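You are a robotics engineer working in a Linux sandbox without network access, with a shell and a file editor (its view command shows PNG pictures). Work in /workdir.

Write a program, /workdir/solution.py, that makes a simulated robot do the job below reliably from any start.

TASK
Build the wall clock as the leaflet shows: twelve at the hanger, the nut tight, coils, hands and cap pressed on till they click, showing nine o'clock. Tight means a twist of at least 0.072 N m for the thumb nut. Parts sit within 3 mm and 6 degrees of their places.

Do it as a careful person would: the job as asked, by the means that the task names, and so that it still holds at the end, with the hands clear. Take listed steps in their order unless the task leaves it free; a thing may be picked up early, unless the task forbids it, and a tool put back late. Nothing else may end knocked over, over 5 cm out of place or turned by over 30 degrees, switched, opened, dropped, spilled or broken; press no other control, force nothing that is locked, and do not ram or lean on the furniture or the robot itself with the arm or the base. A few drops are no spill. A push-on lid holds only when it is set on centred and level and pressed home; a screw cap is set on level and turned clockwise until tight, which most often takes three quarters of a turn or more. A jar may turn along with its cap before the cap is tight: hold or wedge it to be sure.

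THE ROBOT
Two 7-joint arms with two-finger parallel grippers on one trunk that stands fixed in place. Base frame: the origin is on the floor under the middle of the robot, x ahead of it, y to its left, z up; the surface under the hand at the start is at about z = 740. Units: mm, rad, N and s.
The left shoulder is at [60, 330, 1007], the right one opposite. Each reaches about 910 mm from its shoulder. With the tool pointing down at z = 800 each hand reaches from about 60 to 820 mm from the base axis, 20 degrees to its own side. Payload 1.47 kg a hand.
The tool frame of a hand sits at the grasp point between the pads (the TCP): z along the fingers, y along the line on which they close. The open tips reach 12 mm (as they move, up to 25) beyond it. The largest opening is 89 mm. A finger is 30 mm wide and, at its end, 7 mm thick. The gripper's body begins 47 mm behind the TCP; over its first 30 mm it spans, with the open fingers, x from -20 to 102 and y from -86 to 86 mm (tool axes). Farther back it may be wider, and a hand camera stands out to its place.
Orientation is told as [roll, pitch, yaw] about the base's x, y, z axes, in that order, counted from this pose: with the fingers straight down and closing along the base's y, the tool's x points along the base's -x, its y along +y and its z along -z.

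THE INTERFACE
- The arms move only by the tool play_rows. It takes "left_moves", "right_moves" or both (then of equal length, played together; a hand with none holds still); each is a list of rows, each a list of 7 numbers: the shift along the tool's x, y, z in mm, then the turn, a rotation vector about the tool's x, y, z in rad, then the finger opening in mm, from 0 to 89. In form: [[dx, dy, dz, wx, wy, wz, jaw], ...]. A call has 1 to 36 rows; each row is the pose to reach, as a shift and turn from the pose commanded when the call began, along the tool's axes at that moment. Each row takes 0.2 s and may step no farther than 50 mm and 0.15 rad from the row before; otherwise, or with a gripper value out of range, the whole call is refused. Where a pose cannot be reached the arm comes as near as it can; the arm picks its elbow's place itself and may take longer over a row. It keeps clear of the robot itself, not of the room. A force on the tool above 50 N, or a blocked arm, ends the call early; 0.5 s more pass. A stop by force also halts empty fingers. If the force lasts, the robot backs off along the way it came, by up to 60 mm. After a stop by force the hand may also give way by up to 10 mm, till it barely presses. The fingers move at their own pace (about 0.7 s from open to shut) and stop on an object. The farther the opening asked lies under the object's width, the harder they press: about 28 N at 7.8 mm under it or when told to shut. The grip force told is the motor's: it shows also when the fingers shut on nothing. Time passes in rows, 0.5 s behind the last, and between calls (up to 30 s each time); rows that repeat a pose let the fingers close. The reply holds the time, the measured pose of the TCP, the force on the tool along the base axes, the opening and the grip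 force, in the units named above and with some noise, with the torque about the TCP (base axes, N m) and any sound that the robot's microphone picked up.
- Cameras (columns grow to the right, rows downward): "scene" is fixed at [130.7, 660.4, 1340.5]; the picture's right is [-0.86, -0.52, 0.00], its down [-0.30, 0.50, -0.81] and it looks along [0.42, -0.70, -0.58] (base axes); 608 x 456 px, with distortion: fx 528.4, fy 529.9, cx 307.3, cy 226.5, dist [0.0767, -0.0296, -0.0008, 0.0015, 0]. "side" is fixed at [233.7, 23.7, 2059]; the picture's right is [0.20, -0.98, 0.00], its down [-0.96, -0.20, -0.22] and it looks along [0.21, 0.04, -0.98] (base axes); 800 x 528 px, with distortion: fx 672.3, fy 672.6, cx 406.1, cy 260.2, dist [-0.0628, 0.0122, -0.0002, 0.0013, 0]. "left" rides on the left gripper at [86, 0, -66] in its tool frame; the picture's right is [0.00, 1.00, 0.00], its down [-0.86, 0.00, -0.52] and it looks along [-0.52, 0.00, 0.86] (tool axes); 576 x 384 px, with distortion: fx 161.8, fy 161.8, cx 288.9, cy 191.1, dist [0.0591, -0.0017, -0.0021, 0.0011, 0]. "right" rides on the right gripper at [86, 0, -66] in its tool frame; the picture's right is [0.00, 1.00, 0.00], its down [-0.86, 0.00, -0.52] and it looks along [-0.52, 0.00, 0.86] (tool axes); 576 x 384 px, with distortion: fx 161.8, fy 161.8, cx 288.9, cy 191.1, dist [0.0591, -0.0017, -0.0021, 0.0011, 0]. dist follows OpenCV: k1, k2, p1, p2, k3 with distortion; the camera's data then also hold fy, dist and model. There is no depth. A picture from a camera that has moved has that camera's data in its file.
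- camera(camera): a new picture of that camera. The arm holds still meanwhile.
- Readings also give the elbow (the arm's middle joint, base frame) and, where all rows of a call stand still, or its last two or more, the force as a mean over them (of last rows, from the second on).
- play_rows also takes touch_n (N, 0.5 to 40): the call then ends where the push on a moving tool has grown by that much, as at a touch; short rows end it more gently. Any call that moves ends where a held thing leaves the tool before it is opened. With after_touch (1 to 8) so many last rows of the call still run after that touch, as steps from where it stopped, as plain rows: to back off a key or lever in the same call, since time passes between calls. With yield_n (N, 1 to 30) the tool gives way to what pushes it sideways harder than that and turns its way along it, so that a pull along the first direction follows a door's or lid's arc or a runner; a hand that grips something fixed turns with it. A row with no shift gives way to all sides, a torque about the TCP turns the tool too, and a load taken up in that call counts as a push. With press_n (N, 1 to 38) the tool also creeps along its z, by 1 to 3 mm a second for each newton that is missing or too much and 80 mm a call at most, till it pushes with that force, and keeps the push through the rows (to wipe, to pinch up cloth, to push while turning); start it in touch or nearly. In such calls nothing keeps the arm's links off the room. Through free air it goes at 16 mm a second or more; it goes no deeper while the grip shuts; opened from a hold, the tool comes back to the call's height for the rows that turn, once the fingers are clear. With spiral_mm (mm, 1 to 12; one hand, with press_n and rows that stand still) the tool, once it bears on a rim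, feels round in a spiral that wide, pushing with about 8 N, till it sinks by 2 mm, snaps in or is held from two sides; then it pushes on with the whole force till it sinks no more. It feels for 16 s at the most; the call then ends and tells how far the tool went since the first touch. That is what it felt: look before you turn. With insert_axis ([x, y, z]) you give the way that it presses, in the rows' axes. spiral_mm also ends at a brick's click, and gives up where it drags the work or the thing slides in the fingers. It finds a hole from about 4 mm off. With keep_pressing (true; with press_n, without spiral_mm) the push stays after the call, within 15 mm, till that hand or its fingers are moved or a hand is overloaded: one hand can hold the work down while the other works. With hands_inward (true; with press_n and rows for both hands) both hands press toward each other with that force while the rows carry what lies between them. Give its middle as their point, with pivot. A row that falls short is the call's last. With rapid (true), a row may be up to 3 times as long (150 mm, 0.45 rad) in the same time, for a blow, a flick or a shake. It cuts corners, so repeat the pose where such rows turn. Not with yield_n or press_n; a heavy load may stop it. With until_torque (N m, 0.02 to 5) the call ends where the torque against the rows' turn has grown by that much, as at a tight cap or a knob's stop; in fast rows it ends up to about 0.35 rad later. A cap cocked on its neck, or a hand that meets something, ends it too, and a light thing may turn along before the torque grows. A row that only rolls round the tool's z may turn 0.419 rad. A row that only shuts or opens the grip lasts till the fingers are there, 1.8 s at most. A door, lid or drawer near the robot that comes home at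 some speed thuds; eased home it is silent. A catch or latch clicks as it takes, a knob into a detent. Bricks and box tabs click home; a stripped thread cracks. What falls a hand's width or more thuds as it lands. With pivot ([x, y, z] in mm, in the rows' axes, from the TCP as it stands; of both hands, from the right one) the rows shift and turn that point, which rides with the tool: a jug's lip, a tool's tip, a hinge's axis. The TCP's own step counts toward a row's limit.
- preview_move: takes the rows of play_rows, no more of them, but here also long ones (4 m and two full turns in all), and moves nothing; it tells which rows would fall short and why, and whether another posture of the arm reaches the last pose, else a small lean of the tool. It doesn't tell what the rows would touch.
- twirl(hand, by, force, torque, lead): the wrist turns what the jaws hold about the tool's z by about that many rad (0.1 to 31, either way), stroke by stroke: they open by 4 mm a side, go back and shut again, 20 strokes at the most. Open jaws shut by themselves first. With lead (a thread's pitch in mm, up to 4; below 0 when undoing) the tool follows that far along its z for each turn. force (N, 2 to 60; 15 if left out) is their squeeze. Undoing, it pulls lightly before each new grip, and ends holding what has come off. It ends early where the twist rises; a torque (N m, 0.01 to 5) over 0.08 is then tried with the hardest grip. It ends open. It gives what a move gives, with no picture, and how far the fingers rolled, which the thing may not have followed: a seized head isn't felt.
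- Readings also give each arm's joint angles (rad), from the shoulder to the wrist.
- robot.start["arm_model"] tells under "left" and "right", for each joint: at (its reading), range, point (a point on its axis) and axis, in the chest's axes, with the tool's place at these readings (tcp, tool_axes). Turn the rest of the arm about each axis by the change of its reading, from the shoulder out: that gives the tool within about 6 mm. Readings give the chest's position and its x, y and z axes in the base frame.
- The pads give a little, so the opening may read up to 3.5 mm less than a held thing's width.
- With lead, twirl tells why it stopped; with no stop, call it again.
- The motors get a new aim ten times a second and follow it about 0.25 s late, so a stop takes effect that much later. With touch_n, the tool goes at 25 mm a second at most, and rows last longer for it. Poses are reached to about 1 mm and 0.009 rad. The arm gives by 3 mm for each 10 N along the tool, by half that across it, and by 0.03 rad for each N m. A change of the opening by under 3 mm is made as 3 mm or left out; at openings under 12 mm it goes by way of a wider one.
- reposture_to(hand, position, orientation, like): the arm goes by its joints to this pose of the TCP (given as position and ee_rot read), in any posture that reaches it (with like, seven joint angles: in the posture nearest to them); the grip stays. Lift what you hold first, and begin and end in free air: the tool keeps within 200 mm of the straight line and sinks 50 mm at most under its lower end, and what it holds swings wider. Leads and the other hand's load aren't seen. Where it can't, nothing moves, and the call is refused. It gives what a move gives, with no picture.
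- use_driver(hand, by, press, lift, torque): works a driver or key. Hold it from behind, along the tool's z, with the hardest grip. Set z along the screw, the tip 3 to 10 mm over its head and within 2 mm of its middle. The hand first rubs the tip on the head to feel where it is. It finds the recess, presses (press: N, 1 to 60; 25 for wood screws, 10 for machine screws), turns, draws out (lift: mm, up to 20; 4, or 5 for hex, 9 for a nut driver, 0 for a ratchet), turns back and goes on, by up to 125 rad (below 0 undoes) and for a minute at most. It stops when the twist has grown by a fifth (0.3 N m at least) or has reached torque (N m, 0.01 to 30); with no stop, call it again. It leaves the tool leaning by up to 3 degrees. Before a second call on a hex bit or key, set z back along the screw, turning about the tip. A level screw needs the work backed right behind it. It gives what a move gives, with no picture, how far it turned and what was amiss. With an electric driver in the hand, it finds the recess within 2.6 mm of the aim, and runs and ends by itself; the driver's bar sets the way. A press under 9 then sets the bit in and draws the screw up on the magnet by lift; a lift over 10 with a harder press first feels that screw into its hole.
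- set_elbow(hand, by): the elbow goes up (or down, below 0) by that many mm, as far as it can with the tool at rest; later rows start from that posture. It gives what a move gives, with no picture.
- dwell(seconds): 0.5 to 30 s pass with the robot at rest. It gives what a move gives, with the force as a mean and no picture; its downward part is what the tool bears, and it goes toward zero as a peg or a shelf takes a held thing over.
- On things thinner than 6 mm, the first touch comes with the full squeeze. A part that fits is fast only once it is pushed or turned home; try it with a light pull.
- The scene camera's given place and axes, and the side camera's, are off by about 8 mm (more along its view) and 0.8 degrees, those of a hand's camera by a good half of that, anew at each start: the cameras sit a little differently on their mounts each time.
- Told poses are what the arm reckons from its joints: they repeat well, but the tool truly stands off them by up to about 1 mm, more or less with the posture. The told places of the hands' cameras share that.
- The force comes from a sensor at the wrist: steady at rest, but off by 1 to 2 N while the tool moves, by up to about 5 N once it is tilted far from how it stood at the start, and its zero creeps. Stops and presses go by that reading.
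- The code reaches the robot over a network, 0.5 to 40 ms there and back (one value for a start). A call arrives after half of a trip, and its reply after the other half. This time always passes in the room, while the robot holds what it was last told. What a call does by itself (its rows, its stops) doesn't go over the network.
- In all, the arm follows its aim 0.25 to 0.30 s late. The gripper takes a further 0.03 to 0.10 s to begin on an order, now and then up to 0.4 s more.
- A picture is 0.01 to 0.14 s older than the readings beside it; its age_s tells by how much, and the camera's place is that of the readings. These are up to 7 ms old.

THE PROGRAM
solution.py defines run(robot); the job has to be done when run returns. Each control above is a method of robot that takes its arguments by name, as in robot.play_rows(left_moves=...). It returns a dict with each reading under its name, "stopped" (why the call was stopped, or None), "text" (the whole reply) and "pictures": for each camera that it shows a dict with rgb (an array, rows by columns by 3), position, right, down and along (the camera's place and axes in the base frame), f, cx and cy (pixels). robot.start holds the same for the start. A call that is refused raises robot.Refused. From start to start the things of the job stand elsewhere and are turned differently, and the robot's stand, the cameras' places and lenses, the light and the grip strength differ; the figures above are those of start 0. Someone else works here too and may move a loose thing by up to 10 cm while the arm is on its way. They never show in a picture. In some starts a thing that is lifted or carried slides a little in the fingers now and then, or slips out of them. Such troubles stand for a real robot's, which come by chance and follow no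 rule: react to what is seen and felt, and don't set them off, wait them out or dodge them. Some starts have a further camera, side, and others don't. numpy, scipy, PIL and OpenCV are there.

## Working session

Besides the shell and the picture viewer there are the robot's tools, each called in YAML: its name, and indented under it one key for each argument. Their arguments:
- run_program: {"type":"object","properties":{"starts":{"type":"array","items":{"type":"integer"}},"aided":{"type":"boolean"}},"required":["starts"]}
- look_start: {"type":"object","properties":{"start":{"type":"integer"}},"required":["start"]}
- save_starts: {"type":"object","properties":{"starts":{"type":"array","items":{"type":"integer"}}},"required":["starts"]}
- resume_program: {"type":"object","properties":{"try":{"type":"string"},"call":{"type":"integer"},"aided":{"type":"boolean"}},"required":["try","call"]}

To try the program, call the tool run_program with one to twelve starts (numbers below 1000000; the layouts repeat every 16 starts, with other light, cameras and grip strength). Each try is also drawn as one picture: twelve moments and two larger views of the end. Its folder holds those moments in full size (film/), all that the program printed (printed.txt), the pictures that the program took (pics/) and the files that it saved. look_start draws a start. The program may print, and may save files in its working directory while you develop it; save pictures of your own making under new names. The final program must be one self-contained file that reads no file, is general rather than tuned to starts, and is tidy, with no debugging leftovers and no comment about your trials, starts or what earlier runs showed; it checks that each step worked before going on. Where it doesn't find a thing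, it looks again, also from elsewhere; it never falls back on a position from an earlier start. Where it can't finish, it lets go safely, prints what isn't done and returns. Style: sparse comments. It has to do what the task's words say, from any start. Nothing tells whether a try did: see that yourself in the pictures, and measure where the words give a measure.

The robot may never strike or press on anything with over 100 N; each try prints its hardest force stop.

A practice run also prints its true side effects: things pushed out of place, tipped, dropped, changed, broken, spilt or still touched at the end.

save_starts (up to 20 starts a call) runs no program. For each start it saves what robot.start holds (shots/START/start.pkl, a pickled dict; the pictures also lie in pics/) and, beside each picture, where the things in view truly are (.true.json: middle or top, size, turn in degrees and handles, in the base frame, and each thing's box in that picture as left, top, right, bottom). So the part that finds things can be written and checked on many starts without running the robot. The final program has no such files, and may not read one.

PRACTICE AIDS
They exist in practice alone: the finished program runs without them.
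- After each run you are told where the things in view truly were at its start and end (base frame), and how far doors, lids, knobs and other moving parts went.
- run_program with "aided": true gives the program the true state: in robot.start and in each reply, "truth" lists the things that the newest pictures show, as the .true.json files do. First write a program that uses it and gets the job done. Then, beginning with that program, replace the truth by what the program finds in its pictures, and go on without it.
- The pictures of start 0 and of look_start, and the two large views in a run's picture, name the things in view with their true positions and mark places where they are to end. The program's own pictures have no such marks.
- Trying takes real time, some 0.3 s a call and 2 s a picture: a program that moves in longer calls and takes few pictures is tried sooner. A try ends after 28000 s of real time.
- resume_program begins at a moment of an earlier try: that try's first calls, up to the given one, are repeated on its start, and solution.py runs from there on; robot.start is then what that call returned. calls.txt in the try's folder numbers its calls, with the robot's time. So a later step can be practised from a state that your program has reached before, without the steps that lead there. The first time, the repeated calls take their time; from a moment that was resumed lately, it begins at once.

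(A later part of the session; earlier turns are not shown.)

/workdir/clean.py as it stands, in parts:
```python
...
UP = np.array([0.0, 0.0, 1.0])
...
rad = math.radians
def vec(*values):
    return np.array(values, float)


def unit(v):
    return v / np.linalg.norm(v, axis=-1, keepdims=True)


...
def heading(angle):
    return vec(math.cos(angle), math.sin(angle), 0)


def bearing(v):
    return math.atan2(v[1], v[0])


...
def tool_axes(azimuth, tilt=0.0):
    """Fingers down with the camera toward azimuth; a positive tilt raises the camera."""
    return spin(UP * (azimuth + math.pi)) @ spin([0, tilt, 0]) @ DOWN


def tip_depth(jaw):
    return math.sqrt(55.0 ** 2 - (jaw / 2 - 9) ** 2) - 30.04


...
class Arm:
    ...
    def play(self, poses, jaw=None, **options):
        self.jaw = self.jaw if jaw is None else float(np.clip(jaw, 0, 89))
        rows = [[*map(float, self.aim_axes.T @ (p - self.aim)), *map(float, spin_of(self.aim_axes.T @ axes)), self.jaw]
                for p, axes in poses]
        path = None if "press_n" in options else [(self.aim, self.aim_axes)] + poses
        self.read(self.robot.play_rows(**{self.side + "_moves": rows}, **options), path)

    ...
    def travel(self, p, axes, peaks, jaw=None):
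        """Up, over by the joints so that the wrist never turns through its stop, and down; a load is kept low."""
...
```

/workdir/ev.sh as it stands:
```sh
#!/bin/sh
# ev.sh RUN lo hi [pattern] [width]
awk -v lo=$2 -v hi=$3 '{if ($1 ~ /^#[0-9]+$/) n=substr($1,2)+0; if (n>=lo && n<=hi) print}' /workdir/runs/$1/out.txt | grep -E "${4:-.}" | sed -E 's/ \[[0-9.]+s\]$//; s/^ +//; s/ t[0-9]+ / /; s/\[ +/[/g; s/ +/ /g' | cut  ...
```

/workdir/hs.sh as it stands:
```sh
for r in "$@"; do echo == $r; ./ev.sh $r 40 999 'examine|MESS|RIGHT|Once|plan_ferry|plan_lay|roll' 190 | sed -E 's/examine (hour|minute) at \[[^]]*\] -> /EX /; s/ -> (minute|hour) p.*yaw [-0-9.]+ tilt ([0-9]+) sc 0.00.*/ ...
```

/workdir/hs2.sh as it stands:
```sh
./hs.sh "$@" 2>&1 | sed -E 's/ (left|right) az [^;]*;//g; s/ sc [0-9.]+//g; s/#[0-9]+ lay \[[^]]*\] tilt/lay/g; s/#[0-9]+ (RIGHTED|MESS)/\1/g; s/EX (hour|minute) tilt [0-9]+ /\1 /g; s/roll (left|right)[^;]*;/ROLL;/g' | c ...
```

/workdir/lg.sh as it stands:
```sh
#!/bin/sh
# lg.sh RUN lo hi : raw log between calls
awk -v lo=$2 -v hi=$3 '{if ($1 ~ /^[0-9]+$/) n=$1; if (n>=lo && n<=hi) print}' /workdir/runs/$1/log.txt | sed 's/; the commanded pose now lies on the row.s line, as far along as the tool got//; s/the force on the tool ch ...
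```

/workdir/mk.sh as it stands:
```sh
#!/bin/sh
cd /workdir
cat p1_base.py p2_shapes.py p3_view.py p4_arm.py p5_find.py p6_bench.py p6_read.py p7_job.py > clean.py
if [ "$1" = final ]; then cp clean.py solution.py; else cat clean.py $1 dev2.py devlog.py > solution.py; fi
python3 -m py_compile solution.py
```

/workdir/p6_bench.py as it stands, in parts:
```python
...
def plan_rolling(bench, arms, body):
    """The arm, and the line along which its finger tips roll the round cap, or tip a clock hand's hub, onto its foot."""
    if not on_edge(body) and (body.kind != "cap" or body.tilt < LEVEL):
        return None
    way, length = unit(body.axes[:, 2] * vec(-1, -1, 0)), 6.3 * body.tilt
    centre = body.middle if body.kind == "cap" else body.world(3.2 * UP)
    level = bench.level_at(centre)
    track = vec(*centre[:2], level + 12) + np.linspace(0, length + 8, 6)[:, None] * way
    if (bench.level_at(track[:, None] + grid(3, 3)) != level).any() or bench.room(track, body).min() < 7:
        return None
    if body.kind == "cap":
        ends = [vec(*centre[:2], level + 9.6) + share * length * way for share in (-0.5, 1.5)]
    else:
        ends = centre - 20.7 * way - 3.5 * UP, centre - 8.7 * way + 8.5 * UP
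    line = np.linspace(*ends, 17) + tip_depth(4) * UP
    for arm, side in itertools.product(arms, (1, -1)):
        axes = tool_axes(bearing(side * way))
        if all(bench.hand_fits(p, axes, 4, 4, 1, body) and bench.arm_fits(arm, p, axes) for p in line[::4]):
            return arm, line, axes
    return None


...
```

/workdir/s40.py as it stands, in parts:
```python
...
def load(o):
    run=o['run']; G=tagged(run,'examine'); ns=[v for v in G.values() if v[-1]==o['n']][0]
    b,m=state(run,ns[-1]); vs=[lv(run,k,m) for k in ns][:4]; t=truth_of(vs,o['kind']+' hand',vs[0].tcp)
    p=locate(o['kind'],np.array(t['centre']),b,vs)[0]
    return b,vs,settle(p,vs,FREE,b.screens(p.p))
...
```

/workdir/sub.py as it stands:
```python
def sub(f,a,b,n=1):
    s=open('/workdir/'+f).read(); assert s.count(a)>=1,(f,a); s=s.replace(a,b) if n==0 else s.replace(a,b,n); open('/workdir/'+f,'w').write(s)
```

```bash
cd /workdir && python3 - <<'E'
import pickle
r=pickle.load(open('runs/031_start3/c235.pkl','rb'))
print([t for t in r['truth'] if 'minute' in t['name']])
E
cat > x4.py <<'E'


def run(robot):
    arm = Arm(robot, 'left'); peaks = np.zeros((0, 3))
    def truth():
        r = robot.camera(camera='left')
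        return [t for t in r['truth'] if 'minute' in t['name']][0]
    for up, slope, side in ((5.3, 0, 5.5), (4.6, 0, 5.5), (4.0, 0, 5.5), (3.3, 0, 5.5), (4.6, 0.15, 0), (3.6, 0.15, 0), (2.6, 0.15, 0)):
        t = truth(); print(t['centre'], t['yaw'], t['tilt'])
        if abs(t['tilt'] - 90) > 20: break
        x = heading(rad(t['yaw'])); z = np.cross(x, UP) * -1 * SIGN
        hub = vec(*t['centre']) - 19.8 * x; hub[2] = 746.0
        way = -z
        line = np.linspace(hub - 21 * way + side * x + up * UP, hub - 5 * way + side * x + (up + 16 * slope) * UP, 17) + tip_depth(4) * UP
        axes = tool_axes(bearing(way))
        arm.travel(line[0] + 14 * UP, axes, peaks, 4)
        down, ups = (np.outer(h, UP) for h in ((10, 7, 5, 3.5, 2, 1, 0), (0, 1, 2, 4, 8, 16, 30)))
        arm.play([(p, axes) for p in (*(line[0] + down), *line, *(line[-1] + ups))], touch_n=14.0)
        print('variant', up, slope, side, line[0].round(1))
    t = truth(); print(t['centre'], t['yaw'], t['tilt'])
SIGN = 1
E
cat clean.py x4.py devlog.py > solution.py
```

```text
[{'name': 'minute hand', 'centre': [419.0, -137.0, 744.0], 'size': [12.0, 52.0, 7.0], 'yaw': 0.0, 'tilt': 90, 'foot_top_z': [736.0, 753.0]}]
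```

resume_program:
  try: "031_start3"
  call: 235
  aided: true

```text
start 3: the program ran to its end; ended at 623 s after 5 calls; force stops 0; side effects: none; picture: runs/032_start3/film.png
truly, at the start (base frame, mm): clock movement middle [817.0, 176.0, 776.0], turned -86.0 degrees; pink clock face middle [693.0, 335.0, 768.0], turned -140.0 degrees; hour coil middle [525.0, 58.0, 748.0], turned 79.0 degrees; hour coil middle [532.0, -9.0, 747.0], turned -73.0 degrees; hour coil middle [632.0, 11.0, 760.0], turned -135.0 degrees; hour coil middle [643.0, -45.0, 760.0], turned -90.0 degrees; thumb nut middle [643.0, -105.0, 756.0], turned -90.0 degrees; hour hand middle [697.0, -7.0, 755.0], turned -92.0 degrees; minute hand middle [741.0, -123.0, 755.0], turned -68.0 degrees; pearl cap middle [427.0, -25.0, 746.0], turned 21.0 degrees; clock case middle [671.0, 140.0, 769.0], turned -90.0 degrees; green work board middle [693.0, 140.0, 757.0], turned -90.0 degrees
truly, at the end (base frame, mm): clock movement middle [817.0, 176.0, 776.0], turned -86.0 degrees; pink clock face middle [693.0, 335.0, 768.0], turned -140.0 degrees; hour coil middle [525.0, 58.0, 748.0], turned 79.0 degrees; hour coil middle [532.0, -9.0, 747.0], turned -73.0 degrees; hour coil middle [632.0, 11.0, 760.0], turned -135.0 degrees; hour coil middle [643.0, -45.0, 760.0], turned -90.0 degrees; thumb nut middle [643.0, -105.0, 756.0], turned -90.0 degrees; hour hand middle [576.0, -5.0, 755.0], turned 43.0 degrees; minute hand middle [419.0, -145.0, 743.0], turned -83.0 degrees; pearl cap middle [427.0, -25.0, 746.0], turned 21.0 degrees; clock case middle [671.0, 140.0, 769.0], turned -90.0 degrees; green work board middle [693.0, 140.0, 757.0], turned -90.0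 degrees
[419.0, -137.0, 744.0] 0.0 90
variant 5.3 0 5.5 [ 404.7 -116.   775.8]
[419.0, -145.0, 743.0] -83.0 0
[419.0, -145.0, 743.0] -83.0 0
```

```bash
cd /workdir && sed -i 's/for up, slope, side in .*/for up, slope, side in [(u, 0, 5.5) for u in (2.0, 2.7, 3.3, 3.9, 4.5, 5.0)]:/' x4.py && cat clean.py x4.py devlog.py > solution.py
```

```text
(no output)
```

resume_program:
  try: "031_start3"
  call: 235
  aided: true

```text
start 3: the program ran to its end; ended at 633 s after 8 calls; force stops 0; side effects: none; picture: runs/033_start3/film.png
truly, at the start (base frame, mm): clock movement middle [817.0, 176.0, 776.0], turned -86.0 degrees; pink clock face middle [693.0, 335.0, 768.0], turned -140.0 degrees; hour coil middle [525.0, 58.0, 748.0], turned 79.0 degrees; hour coil middle [532.0, -9.0, 747.0], turned -73.0 degrees; hour coil middle [632.0, 11.0, 760.0], turned -135.0 degrees; hour coil middle [643.0, -45.0, 760.0], turned -90.0 degrees; thumb nut middle [643.0, -105.0, 756.0], turned -90.0 degrees; hour hand middle [697.0, -7.0, 755.0], turned -92.0 degrees; minute hand middle [741.0, -123.0, 755.0], turned -68.0 degrees; pearl cap middle [427.0, -25.0, 746.0], turned 21.0 degrees; clock case middle [671.0, 140.0, 769.0], turned -90.0 degrees; green work board middle [693.0, 140.0, 757.0], turned -90.0 degrees
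truly, at the end (base frame, mm): clock movement middle [817.0, 176.0, 776.0], turned -86.0 degrees; pink clock face middle [693.0, 335.0, 768.0], turned -140.0 degrees; hour coil middle [525.0, 58.0, 748.0], turned 79.0 degrees; hour coil middle [532.0, -9.0, 747.0], turned -73.0 degrees; hour coil middle [632.0, 11.0, 760.0], turned -135.0 degrees; hour coil middle [643.0, -45.0, 760.0], turned -90.0 degrees; thumb nut middle [643.0, -105.0, 756.0], turned -90.0 degrees; hour hand middle [576.0, -5.0, 755.0], turned 43.0 degrees; minute hand middle [425.0, -165.0, 743.0], turned -69.0 degrees; pearl cap middle [427.0, -25.0, 746.0], turned 21.0 degrees; clock case middle [671.0, 140.0, 769.0], turned -90.0 degrees; green work board middle [693.0, 140.0, 757.0], turned -90.0 degrees
[419.0, -137.0, 744.0] 0.0 90
variant 2.0 0 5.5 [ 404.7 -116.   772.5]
[420.0, -148.0, 744.0] 11.0 90
variant 2.7 0 5.5 [ 402.  -130.1  773.2]
[425.0, -165.0, 743.0] -69.0 0
[425.0, -165.0, 743.0] -69.0 0
```

```bash
cd /workdir && python3 - <<'E'
from sub import sub
sub('p6_bench.py','ends = centre - 20.7 * way - 3.5 * UP, centre - 8.7 * way + 8.5 * UP','ends = [centre + 5.5 * unit(body.axes[:, 0] * vec(1, 1, 0)) + 4.3 * UP - behind * way for behind in (21, 6)]')
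E
./mk.sh x3.py
```

```text
(no output)
```

run_program:
  starts: [3,8,6]
  aided: true

```text
start 3: the program ran to its end; ended at 584 s after 218 calls; force stops 0; side effects: none; picture: runs/034_start3/film.png
truly, at the start (base frame, mm): clock movement middle [817.0, 176.0, 776.0], turned -86.0 degrees; pink clock face middle [693.0, 335.0, 768.0], turned -140.0 degrees; hour coil middle [525.0, 58.0, 748.0], turned 79.0 degrees; hour coil middle [532.0, -9.0, 747.0], turned -73.0 degrees; hour coil middle [632.0, 11.0, 760.0], turned -135.0 degrees; hour coil middle [643.0, -45.0, 760.0], turned -90.0 degrees; thumb nut middle [643.0, -105.0, 756.0], turned -90.0 degrees; hour hand middle [697.0, -7.0, 755.0], turned -92.0 degrees; minute hand middle [741.0, -123.0, 755.0], turned -68.0 degrees; pearl cap middle [427.0, -25.0, 746.0], turned 21.0 degrees; clock case middle [671.0, 140.0, 769.0], turned -90.0 degrees; green work board middle [693.0, 140.0, 757.0], turned -90.0 degrees
truly, at the end (base frame, mm): clock movement middle [817.0, 176.0, 776.0], turned -86.0 degrees; pink clock face middle [693.0, 335.0, 768.0], turned -140.0 degrees; hour coil middle [525.0, 58.0, 748.0], turned 79.0 degrees; hour coil middle [532.0, -9.0, 747.0], turned -73.0 degrees; hour coil middle [632.0, 11.0, 760.0], turned -135.0 degrees; hour coil middle [643.0, -45.0, 760.0], turned -90.0 degrees; thumb nut middle [643.0, -105.0, 756.0], turned -90.0 degrees; hour hand middle [450.0, -96.0, 743.0], turned -118.0 degrees; minute hand middle [525.0, 177.0, 743.0], turned 122.0 degrees; pearl cap middle [427.0, -25.0, 746.0], turned 21.0 degrees; clock case middle [671.0, 140.0, 769.0], turned -90.0 degrees; green work board middle [693.0,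 140.0, 757.0], turned -90.0 degrees
#140 Once more the minute hand slipped in the fingers
#216 Once more the minute hand slipped in the fingers
#218 Traceback (most recent call last):
  File "solution.py", line 1858, in run
    job.shift(body)
    ~~~~~~~~~^^^^^^
  File "solution.py", line 1630, in shift
    return act(body, *way)
  File "solution.py", line 1610, in ferry
    self.lay_down(arm)
    ~~~~~~~~~~~~~^^^^^
  File "solution.py", line 1586, in lay_down
    arm.play(rows[:1] * 2 + rows, press_n=4.0, insert_axis=(-arm.aim_axes[2]).tolist())
    ~~~~~~~~^^^^^^^^^^^^^^^^^^^^^^^^^^^^^^^^^^^^^^^^^^^^^^^^^^^^^^^^^^^^^^^^^^^^^^^^^^^
  File "solution.py", line 520, in play
    self.read(self.robot.play_rows(**{self.side + "_moves": rows}, **options), path)
    ~~~~~~~~~^^^^^^^^^^^^^^^^^^^^^^^^^^^^^^^^^^^^^^^^^^^^^^^^^^^^^^^^^^^^^^^^^^^^^^^
  File "solution.py", line 512, in read
    raise Trouble(f"the {NAMES[self.held.kind]} slipped in the fingers")
<run_path>.Trouble: the minute hand slipped in the fingers

During handling of the above exception, another exception occurred:

Traceback (most recent call last):
  File "solution.py", line 1942, in run
    try: _run0(robot)
         ~~~~~^^^^^^^
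  File "solution.py", line 1860, in run
    print('Once more', t); job.recover()
                           ~~~~~~~~~~~^^
  File "solution.py", line 1887, in g
    try: out = f(*a, **k)
               ~^^^^^^^^^
  File "solution.py", line 1783, in recover
    arm.move(arm.aim + 40 * UP, step=10)
    ~~~~~~~~^^^^^^^^^^^^^^^^^^^^^^^^^^^^
  File "solution.py", line 533, in move
    self.follow(straight((self.aim, self.aim_axes), goal, step) + [goal] * hold, jaw, **options)
    ~~~~~~~~~~~^^^^^^^^^^^^^^^^^^^^^^^^^^^^^^^^^^^^^^^^^^^^^^^^^^^^^^^^^^^^^^^^^^^^^^^^^^^^^^^^^
  File "solution.py", line 526, in follow
    self.play(poses[:count], jaw, **options)
    ~~~~~~~~~^^^^^^^^^^^^^^^^^^^^^^^^^^^^^^^
  File "solution.py", line 520, in play
    self.read(self.robot.play_rows(**{self.side + "_moves": rows}, **options), path)
    ~~~~~~~~~^^^^^^^^^^^^^^^^^^^^^^^^^^^^^^^^^^^^^^^^^^^^^^^^^^^^^^^^^^^^^^^^^^^^^^^
  File "solution.py", line 512, in read
    raise Trouble(f"the {NAMES[self.held.kind]} slipped in the fingers")
<run_path>.Trouble: the minute hand slipped in the fingers

start 8: the program ran to its end; ended at 842 s after 328 calls; force stops 0; side effects: none; picture: runs/034_start8/film.png
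truly, at the start (base frame, mm): clock movement middle [733.0, 7.0, 776.0], turned 12.0 degrees; pink clock face middle [643.0, 335.0, 768.0], turned -140.0 degrees; hour coil middle [514.0, 9.0, 760.0], turned -94.0 degrees; hour coil middle [548.0, -71.0, 760.0], turned 31.0 degrees; hour coil middle [593.0, 15.0, 760.0], turned -90.0 degrees; hour coil middle [593.0, -45.0, 760.0], turned -90.0 degrees; thumb nut middle [593.0, -105.0, 756.0], turned -90.0 degrees; hour hand middle [631.0, -29.0, 755.0], turned 94.0 degrees; minute hand middle [738.0, -104.0, 755.0], turned -60.0 degrees; pearl cap middle [599.0, -179.0, 746.0], turned -72.0 degrees; clock case middle [621.0, 140.0, 769.0], turned -90.0 degrees; green work board middle [643.0, 140.0, 757.0], turned -90.0 degrees
truly, at the end (base frame, mm): clock movement middle [733.0, 7.0, 776.0], turned 12.0 degrees; pink clock face middle [643.0, 335.0, 768.0], turned -140.0 degrees; hour coil middle [514.0, 9.0, 760.0], turned -94.0 degrees; hour coil middle [548.0, -71.0, 760.0], turned 31.0 degrees; hour coil middle [593.0, 15.0, 760.0], turned -90.0 degrees; hour coil middle [593.0, -45.0, 760.0], turned -90.0 degrees; thumb nut middle [593.0, -105.0, 756.0], turned -90.0 degrees; hour hand middle [383.0, -153.0, 743.0], turned 97.0 degrees; minute hand middle [431.0, -167.0, 743.0], turned -152.0 degrees; pearl cap middle [599.0, -179.0, 746.0], turned -72.0 degrees

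start 6: the program ran to its end; ended at 832 s after 335 calls; force stops 0; side effects: none; picture: runs/034_start6/film.png
truly, at the start (base frame, mm): clock movement middle [717.0, -24.0, 776.0], turned 174.0 degrees; pink clock face middle [643.0, 335.0, 768.0], turned -140.0 degrees; hour coil middle [478.0, 85.0, 748.0], turned 75.0 degrees; hour coil middle [517.0, -16.0, 760.0], turned 160.0 degrees; hour coil middle [563.0, 20.0, 760.0], turned 180.0 degrees; hour coil middle [593.0, -45.0, 760.0], turned -90.0 degrees; thumb nut middle [593.0, -105.0, 756.0], turned -90.0 degrees; hour hand middle [660.0, -23.0, 755.0], turned -98.0 degrees; minute hand middle [636.0, -101.0, 755.0], turned -149.0 degrees; pearl cap middle [552.0, -164.0, 746.0], turned -73.0 degrees; clock case middle [621.0, 140.0, 769.0], turned -90.0 degrees; green work board middle [643.0, 140.0, 757.0], turned -90.0 degrees
truly, at the end (base frame, mm): clock movement middle [717.0, -24.0, 776.0], turned 174.0 degrees; pink clock face middle [643.0, 335.0, 768.0], turned -140.0 degrees; hour coil middle [478.0, 85.0, 748.0], turned 75.0 degrees; hour coil middle [517.0, -16.0, 760.0], turned 160.0 degrees; hour coil middle [563.0, 20.0, 760.0], turned 180.0 degrees; hour coil middle [593.0, -45.0, 760.0], turned -90.0 degrees; thumb nut middle [593.0, -105.0, 756.0], turned -90.0 degrees; hour hand middle [661.0, -26.0, 755.0], turned -106.0 degrees; minute hand middle [411.0, -154.0, 743.0], turned -173.0 degrees; pearl cap middle [552.0, -164.0, 746.0], turned -73.0 degrees
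#133 Once more the fingers can't get at the hour hand
#298 Once more the grip missed the hour hand
#321 Once more the minute hand slipped in the fingers
```

```bash
cd /workdir && ./hs2.sh 034_start3 034_start8 034_start6;  ./ev.sh 034_start6 120 134 'examine|ferry|Once' 200; ./ev.sh 034_start6 285 299 'examine|ferry|Once|fit1' 200; ./lg.sh 034_start6 296 298 160
```

```text
== 034_start3
#56 minute T0; MESS flip; #56 lay 115; #80 minute T0; RIGHTED in 0; 
#88 hour T0; MESS flip; #88 lay 115; #113 hour T90; #115 ROLL; #123 hour T0; RIGHTED in 1; 
#133 minute T0; #133 lay 0; Once more the minute hand slipped in the fingers; #151 minute T0; RIGHTED in 0; 
#161 minute T0; #161 lay 0; MESS drop; #179 EX None; #208 minute T175; #208 lay 116; Once more the minute hand slipped in the fingers; print('Once more', t); job.recover(); 
== 034_start8
#56 minute T0; MESS flip; #56 lay 115; #80 minute T0; RIGHTED in 0; 
#88 hour T0; MESS flip; #88 lay 110; #106 hour T180; #106 lay 110; #125 hour T90; #128 ROLL; #136 hour T0; RIGHTED in 2; 
#146 minute T0; #146 lay 0; MESS drop; #165 EX None; #199 minute T0; RIGHTED in 0; 
#207 minute T0; #207 lay 0; MESS drop; #227 EX None; #260 minute T90; #263 ROLL; #271 minute T0; RIGHTED in 1; 
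#279 hour T0; #279 lay 0; MESS drop; #299 hour T0; RIGHTED in 0; 
#307 minute T0; #307 lay 0; MESS drop; #325 minute T0; RIGHTED in 0; 

== 034_start6
#56 minute T0; MESS flip; #56 lay 110; #81 EX None; #114 minute T90; #117 ROLL; #125 minute T0; RIGHTED in 1; 
#133 hour T0; MESS flip; #133 None None; #133 None None; Once more the fingers can't get at the hour hand; #146 hour T0; RIGHTED in 0; 
#161 minute T0; #161 lay 0; MESS drop; #179 EX None; #210 minute T0; RIGHTED in 0; 
#218 minute T0; #218 lay 0; MESS drop; #238 EX None; #271 minute T90; #273 ROLL; #283 minute T0; RIGHTED in 1; 
#293 hour T0; #293 Once more the grip missed the hour hand; #307 hour T0; RIGHTED in 0; 
#315 minute T0; #315 lay 0; Once more the minute hand slipped in the fingers; #332 minute T0; RIGHTED in 0; 

#125 examine minute at [349. -24. 740.] -> minute p[334.9 -23.8 740. ] yaw 0.8 tilt 0 sc 0.68 | err [-0.1 -0.5 0.5] T0 dyaw -0.2
#133 examine hour at [658. -33. 752.] -> hour p[657.9 -35. 752. ] yaw 82.0 tilt 0 sc 0.77 | err [-0.3 0.4 0.5] T0 dyaw -0.0
#133 plan_ferry None None
#133 plan_ferry None None
Once more the fingers can't get at the hour hand
#293 examine hour at [658. -33. 752.] -> hour p[657.8 -34.9 752. ] yaw 81.9 tilt 0 sc 0.72 | err [-0.4 0.4 0.5] T0 dyaw -0.1
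#293 plan_ferry left az -8 lean 0 x_up 0.00 pt [10. 0. 25.9] jaw 26
#295 fit1 hour shift [-0.2 0. 0. ] tool [-0.2 -0. -0. ] sc 0.80
Once more the grip missed the hour hand
296 left=(11, [-0.04, -0.1, 23.95, 0.0, 0.0, 0.0, 25.8]) touch_n=4.0 -> 740.7 [648.0, -33.4, 781.0] [0.003, 0.0, 2.996] [0.0, 0.6, 0.2] [-0.07, -0.01, 0.02] 25.
297 left=(3, [0.0, 0.0, 0.0, 0.0, 0.0, 0.0, 0.0]) -> 742.3 [648.9, -33.6, 783.2] [0.0, 0.005, 2.998] [0.4, 1.6, 3.1] [-0.08, -0.06, 0.04] 0.0 22.4 []
298 left=(3, [0.0, 0.0, 0.0, 0.0, 0.0, 0.0, 25.8]) -> 743.6 [648.1, -34.1, 780.9] [0.0, 0.004, 2.998] [-0.1, 0.7, 0.2] [-0.09, -0.02, 0.03] 25.9 0.1 []
```

```bash
cd /workdir && ./mk.sh && cat > chk.py <<'E'
import sys,re,glob,os,math
# chk.py RUNPREFIX : verdict from the last truth in each try's folder
for d in sorted(glob.glob('/workdir/runs/%s_*'%sys.argv[1]),key=lambda d:int(d.split('start')[1])):
    print(os.path.basename(d), sorted(f for f in os.listdir(d) if not re.match(r'[cs]\d+\.pkl',f)))
    break
E
python3 chk.py 034
```

```text
034_start3 ['calls.txt', 'film', 'film.png', 'log.txt', 'out.txt', 'pics', 'printed.txt', 'solution.py']
```

run_program:
  starts: [22,23,24,25,26,27,28,29]
  aided: true

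```text
start 22: the program ran to its end; ended at 1384 s after 534 calls; force stops 0; side effects: none; picture: runs/035_start22/film.png
truly, at the start (base frame, mm): clock movement middle [717.0, -24.0, 776.0], turned 175.0 degrees; pink clock face middle [643.0, 335.0, 768.0], turned -140.0 degrees; hour coil middle [478.0, 85.0, 748.0], turned 75.0 degrees; hour coil middle [517.0, -16.0, 760.0], turned 160.0 degrees; hour coil middle [563.0, 20.0, 760.0], turned -180.0 degrees; hour coil middle [593.0, -45.0, 760.0], turned -90.0 degrees; thumb nut middle [593.0, -105.0, 756.0], turned -90.0 degrees; hour hand middle [660.0, -22.0, 755.0], turned -98.0 degrees; minute hand middle [636.0, -101.0, 755.0], turned -149.0 degrees; pearl cap middle [552.0, -164.0, 746.0], turned -73.0 degrees; clock case middle [621.0, 140.0, 769.0], turned -90.0 degrees; green work board middle [643.0, 140.0, 757.0], turned -90.0 degrees
truly, at the end (base frame, mm): clock movement middle [598.0, 142.0, 785.0], turned -90.0 degrees; pink clock face middle [607.0, 142.0, 782.0], turned -90.0 degrees; hour coil middle [667.0, 141.0, 788.0], turned 112.0 degrees; hour coil middle [607.0, 201.0, 788.0], turned -68.0 degrees; hour coil middle [547.0, 142.0, 788.0], turned 21.0 degrees; hour coil middle [607.0, 81.0, 788.0], turned -158.0 degrees; thumb nut middle [606.0, 142.0, 784.0], turned -121.0 degrees; hour hand middle [606.0, 154.0, 793.0], turned -90.0 degrees; minute hand middle [626.0, 141.0, 801.0], turned -91.0 degrees; pearl cap middle [606.0, 142.0, 810.0], turned -179.0 degrees
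#530 The clock is built.

start 23: the program ran to its end; ended at 1772 s after 694 calls; force stops 0; side effects: none; picture: runs/035_start23/film.png
truly, at the start (base frame, mm): clock movement middle [765.0, 51.0, 776.0], turned 176.0 degrees; pink clock face middle [643.0, 335.0, 768.0], turned -140.0 degrees; hour coil middle [490.0, 94.0, 752.0], turned 118.0 degrees; hour coil middle [476.0, -33.0, 748.0], turned -98.0 degrees; hour coil middle [574.0, 31.0, 760.0], turned 173.0 degrees; hour coil middle [584.0, -11.0, 760.0], turned -67.0 degrees; thumb nut middle [584.0, -130.0, 756.0], turned 29.0 degrees; hour hand middle [632.0, -32.0, 755.0], turned -172.0 degrees; minute hand middle [642.0, -106.0, 755.0], turned -41.0 degrees; pearl cap middle [380.0, -70.0, 746.0], turned 10.0 degrees; clock case middle [621.0, 140.0, 769.0], turned -90.0 degrees; green work board middle [643.0, 140.0, 757.0], turned -90.0 degrees
truly, at the end (base frame, mm): clock movement middle [600.0, 142.0, 785.0], turned -92.0 degrees; pink clock face middle [608.0, 142.0, 782.0], turned -91.0 degrees; hour coil middle [607.0, 82.0, 788.0], turned -159.0 degrees; hour coil middle [548.0, 143.0, 788.0], turned 117.0 degrees; hour coil middle [609.0, 202.0, 788.0], turned -114.0 degrees; hour coil middle [668.0, 141.0, 788.0], turned -12.0 degrees; thumb nut middle [608.0, 142.0, 784.0], turned 23.0 degrees; hour hand middle [608.0, 155.0, 793.0], turned -91.0 degrees; minute hand middle [628.0, 142.0, 801.0], turned -91.0 degrees; pearl cap middle [380.0, -70.0, 746.0], turned 10.0 degrees
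#448 Once more, as the minute hand has slid in the fingers
#692 Stopped, as no cap was found. Not done: cap

start 24: the program ran to its end; ended at 1335 s after 520 calls; force stops 0; side effects: none; picture: runs/035_start24/film.png
truly, at the start (base frame, mm): clock movement middle [733.0, 7.0, 776.0], turned 12.0 degrees; pink clock face middle [643.0, 335.0, 768.0], turned -140.0 degrees; hour coil middle [514.0, 9.0, 760.0], turned -94.0 degrees; hour coil middle [548.0, -71.0, 760.0], turned 31.0 degrees; hour coil middle [593.0, 15.0, 760.0], turned -90.0 degrees; hour coil middle [593.0, -45.0, 760.0], turned -90.0 degrees; thumb nut middle [593.0, -105.0, 756.0], turned -90.0 degrees; hour hand middle [631.0, -29.0, 755.0], turned 94.0 degrees; minute hand middle [738.0, -104.0, 755.0], turned -60.0 degrees; pearl cap middle [599.0, -179.0, 746.0], turned -72.0 degrees; clock case middle [621.0, 140.0, 769.0], turned -90.0 degrees; green work board middle [643.0, 140.0, 757.0], turned -90.0 degrees
truly, at the end (base frame, mm): clock movement middle [599.0, 143.0, 785.0], turned -91.0 degrees; pink clock face middle [607.0, 143.0, 782.0], turned -91.0 degrees; hour coil middle [668.0, 141.0, 788.0], turned -69.0 degrees; hour coil middle [607.0, 82.0, 788.0], turned -24.0 degrees; hour coil middle [609.0, 202.0, 788.0], turned 20.0 degrees; hour coil middle [548.0, 143.0, 788.0], turned 155.0 degrees; thumb nut middle [607.0, 143.0, 784.0], turned -74.0 degrees; hour hand middle [608.0, 155.0, 793.0], turned -91.0 degrees; minute hand middle [627.0, 143.0, 801.0], turned -90.0 degrees; pearl cap middle [607.0, 143.0, 810.0], turned -129.0 degrees
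#518 The clock is built.

start 25: the program ran to its end; ended at 1309 s after 521 calls; force stops 0; side effects: none; picture: runs/035_start25/film.png
truly, at the start (base frame, mm): clock movement middle [680.0, -79.0, 776.0], turned 113.0 degrees; pink clock face middle [593.0, 285.0, 768.0], turned -140.0 degrees; hour coil middle [436.0, -15.0, 748.0], turned -81.0 degrees; hour coil middle [390.0, -83.0, 748.0], turned -65.0 degrees; hour coil middle [506.0, -17.0, 760.0], turned -4.0 degrees; hour coil middle [543.0, -95.0, 760.0], turned -90.0 degrees; thumb nut middle [523.0, -160.0, 756.0], turned 123.0 degrees; hour hand middle [610.0, -72.0, 755.0], turned -98.0 degrees; minute hand middle [633.0, -153.0, 755.0], turned -84.0 degrees; pearl cap middle [331.0, -87.0, 746.0], turned -83.0 degrees; clock case middle [571.0, 90.0, 769.0], turned -90.0 degrees; green work board middle [593.0, 90.0, 757.0], turned -90.0 degrees
truly, at the end (base frame, mm): clock movement middle [549.0, 92.0, 785.0], turned -91.0 degrees; pink clock face middle [557.0, 92.0, 782.0], turned -90.0 degrees; hour coil middle [617.0, 91.0, 788.0], turned -68.0 degrees; hour coil middle [557.0, 32.0, 788.0], turned -113.0 degrees; hour coil middle [497.0, 92.0, 788.0], turned -141.0 degrees; hour coil middle [558.0, 152.0, 788.0], turned 48.0 degrees; thumb nut middle [557.0, 92.0, 784.0], turned 122.0 degrees; hour hand middle [557.0, 105.0, 793.0], turned -89.0 degrees; minute hand middle [577.0, 92.0, 801.0], turned -91.0 degrees; pearl cap middle [557.0, 92.0, 810.0], turned -55.0 degrees
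#429 Once more, as the minute hand slipped in the fingers
#519 The clock is built.

start 26: the program ran to its end; ended at 1540 s after 647 calls; force stops 0; side effects: none; picture: runs/035_start26/film.png
truly, at the start (base frame, mm): clock movement middle [763.0, 160.0, 776.0], turned 24.0 degrees; pink clock face middle [643.0, 335.0, 768.0], turned -140.0 degrees; hour coil middle [483.0, -9.0, 748.0], turned 17.0 degrees; hour coil middle [520.0, -52.0, 760.0], turned 154.0 degrees; hour coil middle [593.0, 15.0, 760.0], turned -90.0 degrees; hour coil middle [564.0, -40.0, 760.0], turned 110.0 degrees; thumb nut middle [548.0, -137.0, 756.0], turned -118.0 degrees; hour hand middle [656.0, -41.0, 755.0], turned -41.0 degrees; minute hand middle [686.0, -126.0, 755.0], turned -96.0 degrees; pearl cap middle [356.0, -45.0, 746.0], turned -52.0 degrees; clock case middle [621.0, 140.0, 769.0], turned -90.0 degrees; green work board middle [643.0, 140.0, 757.0], turned -90.0 degrees
truly, at the end (base frame, mm): clock movement middle [601.0, 139.0, 785.0], turned -88.0 degrees; pink clock face middle [609.0, 139.0, 782.0], turned -88.0 degrees; hour coil middle [549.0, 138.0, 788.0], turned -171.0 degrees; hour coil middle [669.0, 140.0, 788.0], turned -157.0 degrees; hour coil middle [608.0, 199.0, 788.0], turned 24.0 degrees; hour coil middle [610.0, 79.0, 788.0], turned 50.0 degrees; thumb nut middle [609.0, 139.0, 784.0], turned -103.0 degrees; hour hand middle [614.0, 151.0, 793.0], turned -113.0 degrees; minute hand middle [686.0, -126.0, 755.0], turned -96.0 degrees; pearl cap middle [356.0, -45.0, 746.0], turned -52.0 degrees
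#285 Once more, as the coil slipped in the fingers
#643 Stopped, as it went wrong too often. Not done: hour hand, minute hand, cap

start 27: the program ran to its end; ended at 1733 s after 691 calls; force stops 0; side effects: none; picture: runs/035_start27/film.png
truly, at the start (base frame, mm): clock movement middle [754.0, -119.0, 776.0], turned 29.0 degrees; pink clock face middle [643.0, 235.0, 768.0], turned -140.0 degrees; hour coil middle [473.0, -2.0, 748.0], turned -100.0 degrees; hour coil middle [541.0, -106.0, 760.0], turned -50.0 degrees; hour coil middle [593.0, -85.0, 760.0], turned -90.0 degrees; hour coil middle [593.0, -145.0, 760.0], turned -90.0 degrees; thumb nut middle [561.0, -216.0, 756.0], turned 151.0 degrees; hour hand middle [655.0, -127.0, 755.0], turned 68.0 degrees; minute hand middle [617.0, -190.0, 755.0], turned 110.0 degrees; pearl cap middle [470.0, -195.0, 746.0], turned 88.0 degrees; clock case middle [621.0, 40.0, 769.0], turned -90.0 degrees; green work board middle [643.0, 40.0, 757.0], turned -90.0 degrees
truly, at the end (base frame, mm): clock movement middle [599.0, 42.0, 785.0], turned -91.0 degrees; pink clock face middle [607.0, 41.0, 782.0], turned -90.0 degrees; hour coil middle [606.0, -19.0, 788.0], turned -146.0 degrees; hour coil middle [547.0, 42.0, 788.0], turned 155.0 degrees; hour coil middle [667.0, 40.0, 788.0], turned -47.0 degrees; hour coil middle [608.0, 101.0, 788.0], turned 46.0 degrees; thumb nut middle [607.0, 41.0, 784.0], turned 57.0 degrees; hour hand middle [607.0, 54.0, 793.0], turned -92.0 degrees; minute hand middle [627.0, 42.0, 801.0], turned -90.0 degrees; pearl cap middle [607.0, 41.0, 810.0], turned 125.0 degrees
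#113 Once more, as the movement slipped in the fingers
#333 Once more, as the coil slipped in the fingers
#689 The clock is built.

start 28: the program ran to its end; ended at 1618 s after 640 calls; force stops 0; side effects: none; picture: runs/035_start28/film.png
truly, at the start (base frame, mm): clock movement middle [775.0, 119.0, 776.0], turned -2.0 degrees; pink clock face middle [643.0, 285.0, 768.0], turned -140.0 degrees; hour coil middle [509.0, -17.0, 760.0], turned -67.0 degrees; hour coil middle [504.0, -93.0, 760.0], turned -172.0 degrees; hour coil middle [574.0, -15.0, 760.0], turned -100.0 degrees; hour coil middle [593.0, -95.0, 760.0], turned -90.0 degrees; thumb nut middle [576.0, -183.0, 756.0], turned -27.0 degrees; hour hand middle [638.0, -103.0, 755.0], turned 77.0 degrees; minute hand middle [752.0, -169.0, 755.0], turned -6.0 degrees; pearl cap middle [554.0, -148.0, 758.0], turned 115.0 degrees; clock case middle [621.0, 90.0, 769.0], turned -90.0 degrees; green work board middle [643.0, 90.0, 757.0], turned -90.0 degrees
truly, at the end (base frame, mm): clock movement middle [598.0, 91.0, 785.0], turned -91.0 degrees; pink clock face middle [606.0, 91.0, 782.0], turned -90.0 degrees; hour coil middle [666.0, 91.0, 788.0], turned -22.0 degrees; hour coil middle [606.0, 151.0, 788.0], turned -33.0 degrees; hour coil middle [546.0, 91.0, 788.0], turned -152.0 degrees; hour coil middle [606.0, 31.0, 788.0], turned 116.0 degrees; thumb nut middle [606.0, 91.0, 784.0], turned -93.0 degrees; hour hand middle [606.0, 104.0, 793.0], turned -91.0 degrees; minute hand middle [626.0, 91.0, 801.0], turned -89.0 degrees; pearl cap middle [606.0, 91.0, 810.0], turned 83.0 degrees
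#638 The clock is built.

start 29: the program ran to its end; ended at 1319 s after 523 calls; force stops 0; side effects: none; picture: runs/035_start29/film.png
truly, at the start (base frame, mm): clock movement middle [719.0, 104.0, 776.0], turned -16.0 degrees; pink clock face middle [593.0, 335.0, 768.0], turned -140.0 degrees; hour coil middle [395.0, 30.0, 748.0], turned 113.0 degrees; hour coil middle [440.0, -67.0, 753.0], turned -89.0 degrees; hour coil middle [543.0, 15.0, 760.0], turned -90.0 degrees; hour coil middle [543.0, -45.0, 760.0], turned -90.0 degrees; thumb nut middle [543.0, -105.0, 756.0], turned -90.0 degrees; hour hand middle [588.0, -7.0, 755.0], turned -135.0 degrees; minute hand middle [663.0, -96.0, 755.0], turned -159.0 degrees; pearl cap middle [476.0, -154.0, 746.0], turned -106.0 degrees; clock case middle [571.0, 140.0, 769.0], turned -90.0 degrees; green work board middle [593.0, 140.0, 757.0], turned -90.0 degrees
truly, at the end (base frame, mm): clock movement middle [549.0, 142.0, 785.0], turned -90.0 degrees; pink clock face middle [556.0, 141.0, 782.0], turned -91.0 degrees; hour coil middle [556.0, 81.0, 788.0], turned 67.0 degrees; hour coil middle [497.0, 142.0, 788.0], turned -85.0 degrees; hour coil middle [617.0, 141.0, 788.0], turned -67.0 degrees; hour coil middle [557.0, 201.0, 788.0], turned 45.0 degrees; thumb nut middle [557.0, 142.0, 784.0], turned -86.0 degrees; hour hand middle [557.0, 154.0, 793.0], turned -89.0 degrees; minute hand middle [577.0, 142.0, 801.0], turned -90.0 degrees; pearl cap middle [557.0, 142.0, 810.0], turned 147.0 degrees; clock case middle [570.0, 141.0, 769.0], turned -91.0 degrees
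#521 The clock is built.
```

```bash
cd /workdir; ./ev.sh 035_start26 395 480 'examine|fitting|ferry|Once|fit1|on_post|held_as|press|ease|turn_in|push|seize' 170
```

```text
#396 fit1 hour shift [0.8 0.2 0. ] tool [0.4 -0.7 0. ] sc 0.59
#398 seize left width 14.1
#401 fit1 hour shift [-0.1 -0.1 -0.5] tool [0.1 0.1 0.5] sc 0.40
#401 held_as_seen expected [609.2 141.1 816.9] seen hour p[609.2 141.1 817.6] yaw 94.6 tilt 0 sc 0.00 | err [3.1 0.5 2.1] T8 dyaw -14.4
#405 ease_in off [-0.8 0.2 2. ]
#408 press 22.0 fastened False foot [608.5 141.2 790.4] F [-1.1 -0.3 2.5]
#415 press 32.0 fastened True foot None F [0.1 -1.2 1.7]
#416 push_home fastened True
#424 on_post hour p[608.4 140.7 789.6] yaw 64.5 tilt 0 sc 0.57 | err [-0.3 0. 0.1] T0 dyaw -0.5 off [-0.5 -0.6 0.6]
#424 plan_fitting az 64 lean 0 x_up 0.00 pt [0. 0. 23.5] jaw 26
#426 fit1 hour shift [0.1 0.1 0. ] tool [0.1 0. 0. ] sc 0.58
#428 seize left width 14.1
#431 turn_in_place done
#439 on_post hour p[608.6 141.1 789.5] yaw 65.6 tilt 0 sc 0.62 | err [-0.2 -0.5 0. ] T0 dyaw -0.4 off [-0.2 -0.3 0.5]
#439 plan_fitting az 66 lean 0 x_up 0.00 pt [0. 0. 23.5] jaw 26
#444 fit1 hour shift [0.1 -0.2 0. ] tool [-0.2 0.2 -0. ] sc 0.55
#446 seize left width 14.1
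#449 turn_in_place done
#457 on_post hour p[608.7 140.7 789.4] yaw 66.1 tilt 0 sc 0.55 | err [-0.2 0.1 -0.1] T0 dyaw 0.1 off [-0.2 -0.5 0.4]
#457 plan_fitting az 66 lean 0 x_up 0.00 pt [0. 0. 23.5] jaw 26
#462 fit1 hour shift [-0.3 -0.2 0. ] tool [-0.2 -0.2 0. ] sc 0.57
#464 seize left width 14.1
#467 turn_in_place done
#475 on_post hour p[608.5 140.3 789.6] yaw 65.8 tilt 0 sc 0.55 | err [-0.3 -0.3 0.1] T0 dyaw -0.2 off [-0.3 -0.2 0.6]
#475 plan_fitting az 66 lean 0 x_up 0.00 pt [0. 0. 23.5] jaw 26
#480 fit1 hour shift [0. 0.2 0. ] tool [0.2 -0.1 0. ] sc 0.58
```

```bash
cd /workdir && ./ev.sh 035_start23 50 58 'survey' 600;  ./ev.sh 035_start23 485 700 'examine|locate|survey' 330 | head -40
```

```text
#507 locate cap p[379.8 -69.7 740. ] yaw -23.6 tilt 0 sc 0.29 | err [-0.2 0.3 -0.3] T0
#513 locate cap p[379.7 -69.8 740. ] yaw -13.2 tilt 0 sc 0.27 | err [-0.3 0.2 -0.3] T0
#513 examine cap at [380. -69. 740.] -> None
#531 survey cap(380,-69,740|1.1)
#543 locate cap p[379.9 -69.8 740. ] yaw -11.1 tilt 0 sc 0.28 | err [-0.1 0.2 -0.3] T0
#549 locate cap p[379.8 -69.8 740. ] yaw 11.7 tilt 0 sc 0.27 | err [-0.2 0.2 -0.3] T0
#549 examine cap at [380. -69. 740.] -> None
#581 survey cap(380,-69,740|1.0) cap(692,174,752|1.8)
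#593 locate cap p[698.2 164.3 761.4] yaw 110.5 tilt 105 sc 0.21 | err [313. 236. 13.9] T0
#600 locate cap p[697.2 163.6 769.3] yaw 110.5 tilt 105 sc 0.14 | err [311.9 235.3 21.8] T0
#600 examine cap at [693. 175. 752.] -> None
#614 locate cap p[380. -69.8 740. ] yaw -11.2 tilt 0 sc 0.26 | err [0. 0.2 -0.3] T0
#620 locate cap p[379.9 -69.6 740. ] yaw -19.0 tilt 0 sc 0.26 | err [-0.1 0.4 -0.3] T0
#620 examine cap at [380. -69. 740.] -> None
#653 survey cap(380,-69,740|1.0) cap(692,173,752|2.1)
#665 locate cap p[698. 164.3 760.9] yaw 110.5 tilt 105 sc 0.17 | err [312.7 236. 13.4] T0
#665 locate cap p[658. 201.7 757.2] yaw -38.6 tilt 90 sc 0.13 | err [281.5 276.1 11.2] T0
#676 locate cap p[696.7 162.4 759. ] yaw 47.1 tilt 90 sc 0.16 | err [312.5 236.3 13. ] T0
#676 examine cap at [693. 174. 752.] -> None
#686 locate cap p[379.8 -69.6 740. ] yaw -23.6 tilt 0 sc 0.26 | err [-0.2 0.4 -0.3] T0
#692 locate cap p[379.7 -69.6 740. ] yaw -8.0 tilt 0 sc 0.27 | err [-0.3 0.4 -0.3] T0
#692 examine cap at [380. -69. 740.] -> None
```

```bash
cd /workdir && cat p6_read.py
```

```text
def rough_face(centre, views):
    """Where the face lies, flat or aslant, by the outline of its pink plate within the rim."""
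    eyes, rays = np.zeros((2, 0, 3))
    for view in views:
        green = cv2.GaussianBlur(tones(np.log(view.rgb + 12))[..., 2], (0, 0), 0.8)
        disc = centre + grid(70, 7)
        pink = np.percentile(sample(green, view.project(disc)), 20)
        patch = patch_at(np.uint8(green < pink + 0.14), view, disc)
        for contour in cv2.findContours(np.uint8(patch), cv2.RETR_EXTERNAL, cv2.CHAIN_APPROX_NONE)[0]:
            pixels = contour[sample(cv2.erode(view.open, np.ones((9, 9))), contour[:, 0]) > 0, 0]
            if len(pixels) and pink < -0.1:
                eyes, rays = np.vstack([eyes, [view.place] * len(pixels)]), np.vstack([rays, view.rays(pixels)])

    def misses(pose):
        axes = spin(vec(*pose[3:], 0) / 70)
        starts, ways = (eyes - pose[:3]) @ axes, rays @ axes
        return np.max([apart(starts + ways * (z - starts[:, 2:]) / ways[:, 2:], 0) for z in (4, 12)], 0) - 74

    pose = vec(*centre, 0, 0)
    for scale in (8, 3, 1) if len(rays) else ():
        pose = least_squares(misses, pose, loss="cauchy", f_scale=scale).x
    return Body("face", pose[:3], spin(vec(*pose[3:], 0) / 70))


def read_overview(bench, views, ignored=()):
    """Finds the board, the case, the face and the movement; tells whether the first three are in sight."""
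    plan = Plan(vec(0, 0, 0), 0, (280, 960), (-420, 580), 3.0, lambda points: BOARD_TOP)
    image, valid = plan.blend(views)
    tone = tones(image)
    _, warm, green = np.moveaxis(tone - np.median(tone[valid], 0), -1, 0)
    cells = plan.largest(valid & (green - warm / 2 > 0.2) & (green > 0.05), 15)
    if len(cells) * plan.cell ** 2 < 0.5 * 280 * 560:
        return False
    centre, sides, angle = cv2.minAreaRect(np.float32(cells[:, :2]))
    board = Body("board", vec(*centre, BOARD_TOP), spin(UP * wrap(rad(angle + 90 * (sides[0] > sides[1])), math.pi)))
    bench.board = fit(slide(board, views, grid(12, 2)), views, freedom=FLAT)
    local = (plan.points - board.p) @ board.axes
    near = valid & (np.abs(local[..., 0] + 70) < 245) & (np.abs(local[..., 1]) < 420)
    pink = plan.largest(near & (green < -0.17))
    if len(pink) * plan.cell ** 2 < 6000:
        return False
    face = rough_face(pink.mean(0) + 15 * UP, views)
    if bench.face_on:
        bench.face.p[:2] = bench.case.p[:2] = face.p[:2]
        return True
    bench.face = face
    if not bench.case or apart(bench.face.p, board.world(CASE_PLACE)) > 165:
        cases = [Body("case", board.world(CASE_PLACE), spin(UP * rad(yaw))) for yaw in range(0, 360, 6)]
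        bench.case = fit(best_of(slide(case, views, grid(14, 2)) for case in cases), views, freedom=FLAT)
    for place in ignored:
        near &= apart(plan.points, place) > 45
    lump = () if bench.movement_in else grey_lump(bench, plan, views, near)
    if len(lump):
        bench.movement = rough_movement(lump.mean(0))
    return True


def rough_movement(place):
    return Body("movement", place, solids=[Tube(45, 0, 56)])


def grey_lump(bench, plan, views, near):
    """The movement is black but glossy, so it is told by being darker than, or of another hue than, all that it may lie on."""
    points, total, count = plan.points, 0, 1e-9
    on_board, from_face = bench.board.distance(points - UP) < 0, apart(points, bench.face.p)
    surfaces = on_board, near & ~on_board, apart(points, bench.case.p) < 75, from_face < 75
    for view in views:
        image, weight = plan.redraw(view)
        tone, shown = tones(image), (weight > 0) & (image.max(-1) < math.log(260))
        usual = vec(*[np.median(tone[surface & shown], 0) for surface in surfaces if shown[surface].any()]).reshape(-1, 3)
        hue = np.linalg.norm((tone[..., None, 1:] - usual[:, 1:]) * (1, 1.6), axis=-1)
        odd = (hue + 0.3 * np.maximum(usual[:, 0] - tone[..., :1] - 0.4, 0)).min(-1, initial=0.35)
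        total, count = total + odd * shown, count + shown
    lump = near & (total / count > 0.19) & (abs(from_face - 78) > 8) & (apart(points, bench.case.world(vec(90, 0, 0))) > 22)
    return plan.largest(cv2.morphologyEx(np.uint8(lump), cv2.MORPH_OPEN, np.ones((7, 7))))


def blockers(bench):
    """The big things, whose images would otherwise be taken for small ones."""
    case, face, on = bench.case, bench.face, bench.face_on
    things = [Body("case", case.p, case.axes, [Tube(81, 0, 36, 72 * on), box((70, 106), (-14, 14), (0, 21), 50)]),
              Body("face", face.p, face.axes, face.solids[2:] if on else [Tube(82, -10, 14)])]
    return things + bench.surroundings() + ([bench.movement] if bench.movement else [])


def read_survey(bench, views):
    plan = Plan(bench.board.p, bench.board.yaw, (-370, 180), (-460, 400), 1.5, lambda points: bench.level_at(points) + 4)
    bench.spots = find_spots(plan, views, blockers(bench))


def update_spots(bench, views, kind, place):
    """Renews the spots around a place from close views, and gives those there that look most like this kind."""
    plan = Plan(place, bench.board.yaw, (-70, 70), (-70, 70), 1.0, lambda points: bench.level_at(points) + 4)
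    fresh = [spot for spot in find_spots(plan, views, blockers(bench)) if apart(spot.p, place) < 52]
    bench.spots = [spot for spot in bench.spots if apart(spot.p, place) > 48] + fresh
    fresh = [spot for spot in fresh if spot.unlike[kind] < 6]
    return [spot.p for spot in sorted(fresh, key=lambda spot: spot.unlike[kind] + apart(spot.p, place) / 12)[:3]]


def identify(bench, kind, place, views):
    poses = locate(kind, place, bench, views)
    least = max(0.33, locate("nut", place, bench, views)[0].score) if kind == "coil" else 0.3 if kind in ("cap", "movement") else 0.4
    return poses if poses[0].score > least else []


def find_dial(face, views):
    """The face's pose by its holes, with twelve at the gold mark on its rim."""
    rough = rough_face(face.p, views)
    angles = np.radians(np.arange(360))
    ring = rough.world(vec(*[radius * heading(angle) + 12.5 * UP for angle in angles for radius in (73.5, 75.5)]))
    warmth = np.ma.array([tones(np.log(view.colours(ring) + 12))[:, 1] for view in views], mask=[~view.sees(ring) for view in views])
    warmth = np.ma.median(warmth, 0).filled(-1).reshape(-1, 2).min(1)
    twelve = angles[ndimage.uniform_filter1d(warmth, 5, mode="wrap").argmax()]
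    guesses = [Body("dial", rough.p, rough.axes @ spin(UP * (twelve + rad(turn)))) for turn in range(-4, 5)]
    return fit(best_of(slide(dial, views, grid(4, 0.8, (-2, 0, 2))) for dial in guesses), views, (2, 1.5, 1, 0.8))


def hinge(body, point, axis):
    return np.r_[np.cross(axis, body.middle - point), axis]


def held_as_seen(body, view):
    """How the part lies in the fingers, where it can have sunk and turned but hardly shifted."""
    kind, sinks = body.kind, np.arange(-12, 3, 0.4)[:, None] * UP
    if kind == "dial":
        seen = fit(body.copy(), [view], (3, 2, 1.2, 0.8, 0.8))
    else:
        turning, point = kind in (*POINTING, "movement"), body.world(GRIPS[kind][1])
        turns = np.radians(np.arange(-14, 15, 2)) if turning else [0]
        seen = best_of(slide(Body(kind, body.p, spin(UP * turn) @ body.axes), [view], sinks) for turn in turns)
        hinges = [hinge(seen, point, axis) for axis in (UP, view.tool[:, 1]) if turning]
        fit(seen, [view], (1.5, 1, 0.8), np.array([FREE[2], np.r_[view.tool[:, 1], 0, 0, 0], *hinges]))
    if seen.score < 0.2 or np.linalg.norm(seen.p - body.p) > (7 if kind == "movement" else 2.8) or seen.tilt > rad(6):
        raise Trouble(f"the {NAMES[kind]} has slid in the fingers")
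    if kind in ("dial", "movement"):
        return seen
    return Body(kind, vec(*body.p[:2], seen.p[2]), spin(UP * seen.yaw))


def on_post(kind, seat, views, clock):
    """The part, if it is seen on or over its seat."""
    yaws = np.radians(np.arange(0, 360, 4)) if kind in POINTING else [0]
    shifts = grid(0.7, 0.7, np.arange(-1, 10, 0.6))
    body = best_of(slide(Body(kind, seat, spin(UP * yaw)), views, shifts, [clock]) for yaw in yaws)
    fit(body, views, (1.2, 0.8, 0.8), UPRIGHT, [clock])
    body.p[2] = max(body.p[2], seat[2])
    return body if body.score > (0.32 if kind == "cap" else 0.22) else None


def topped(nut, top):
    """The nut looks the same either way up, so it is turned to match the way its top was last known to point."""
    return nut if nut.axes[:, 2] @ top >= 0 else Body("nut", nut.world(7.5 * UP), nut.axes @ spin(vec(math.pi, 0, 0)))
```

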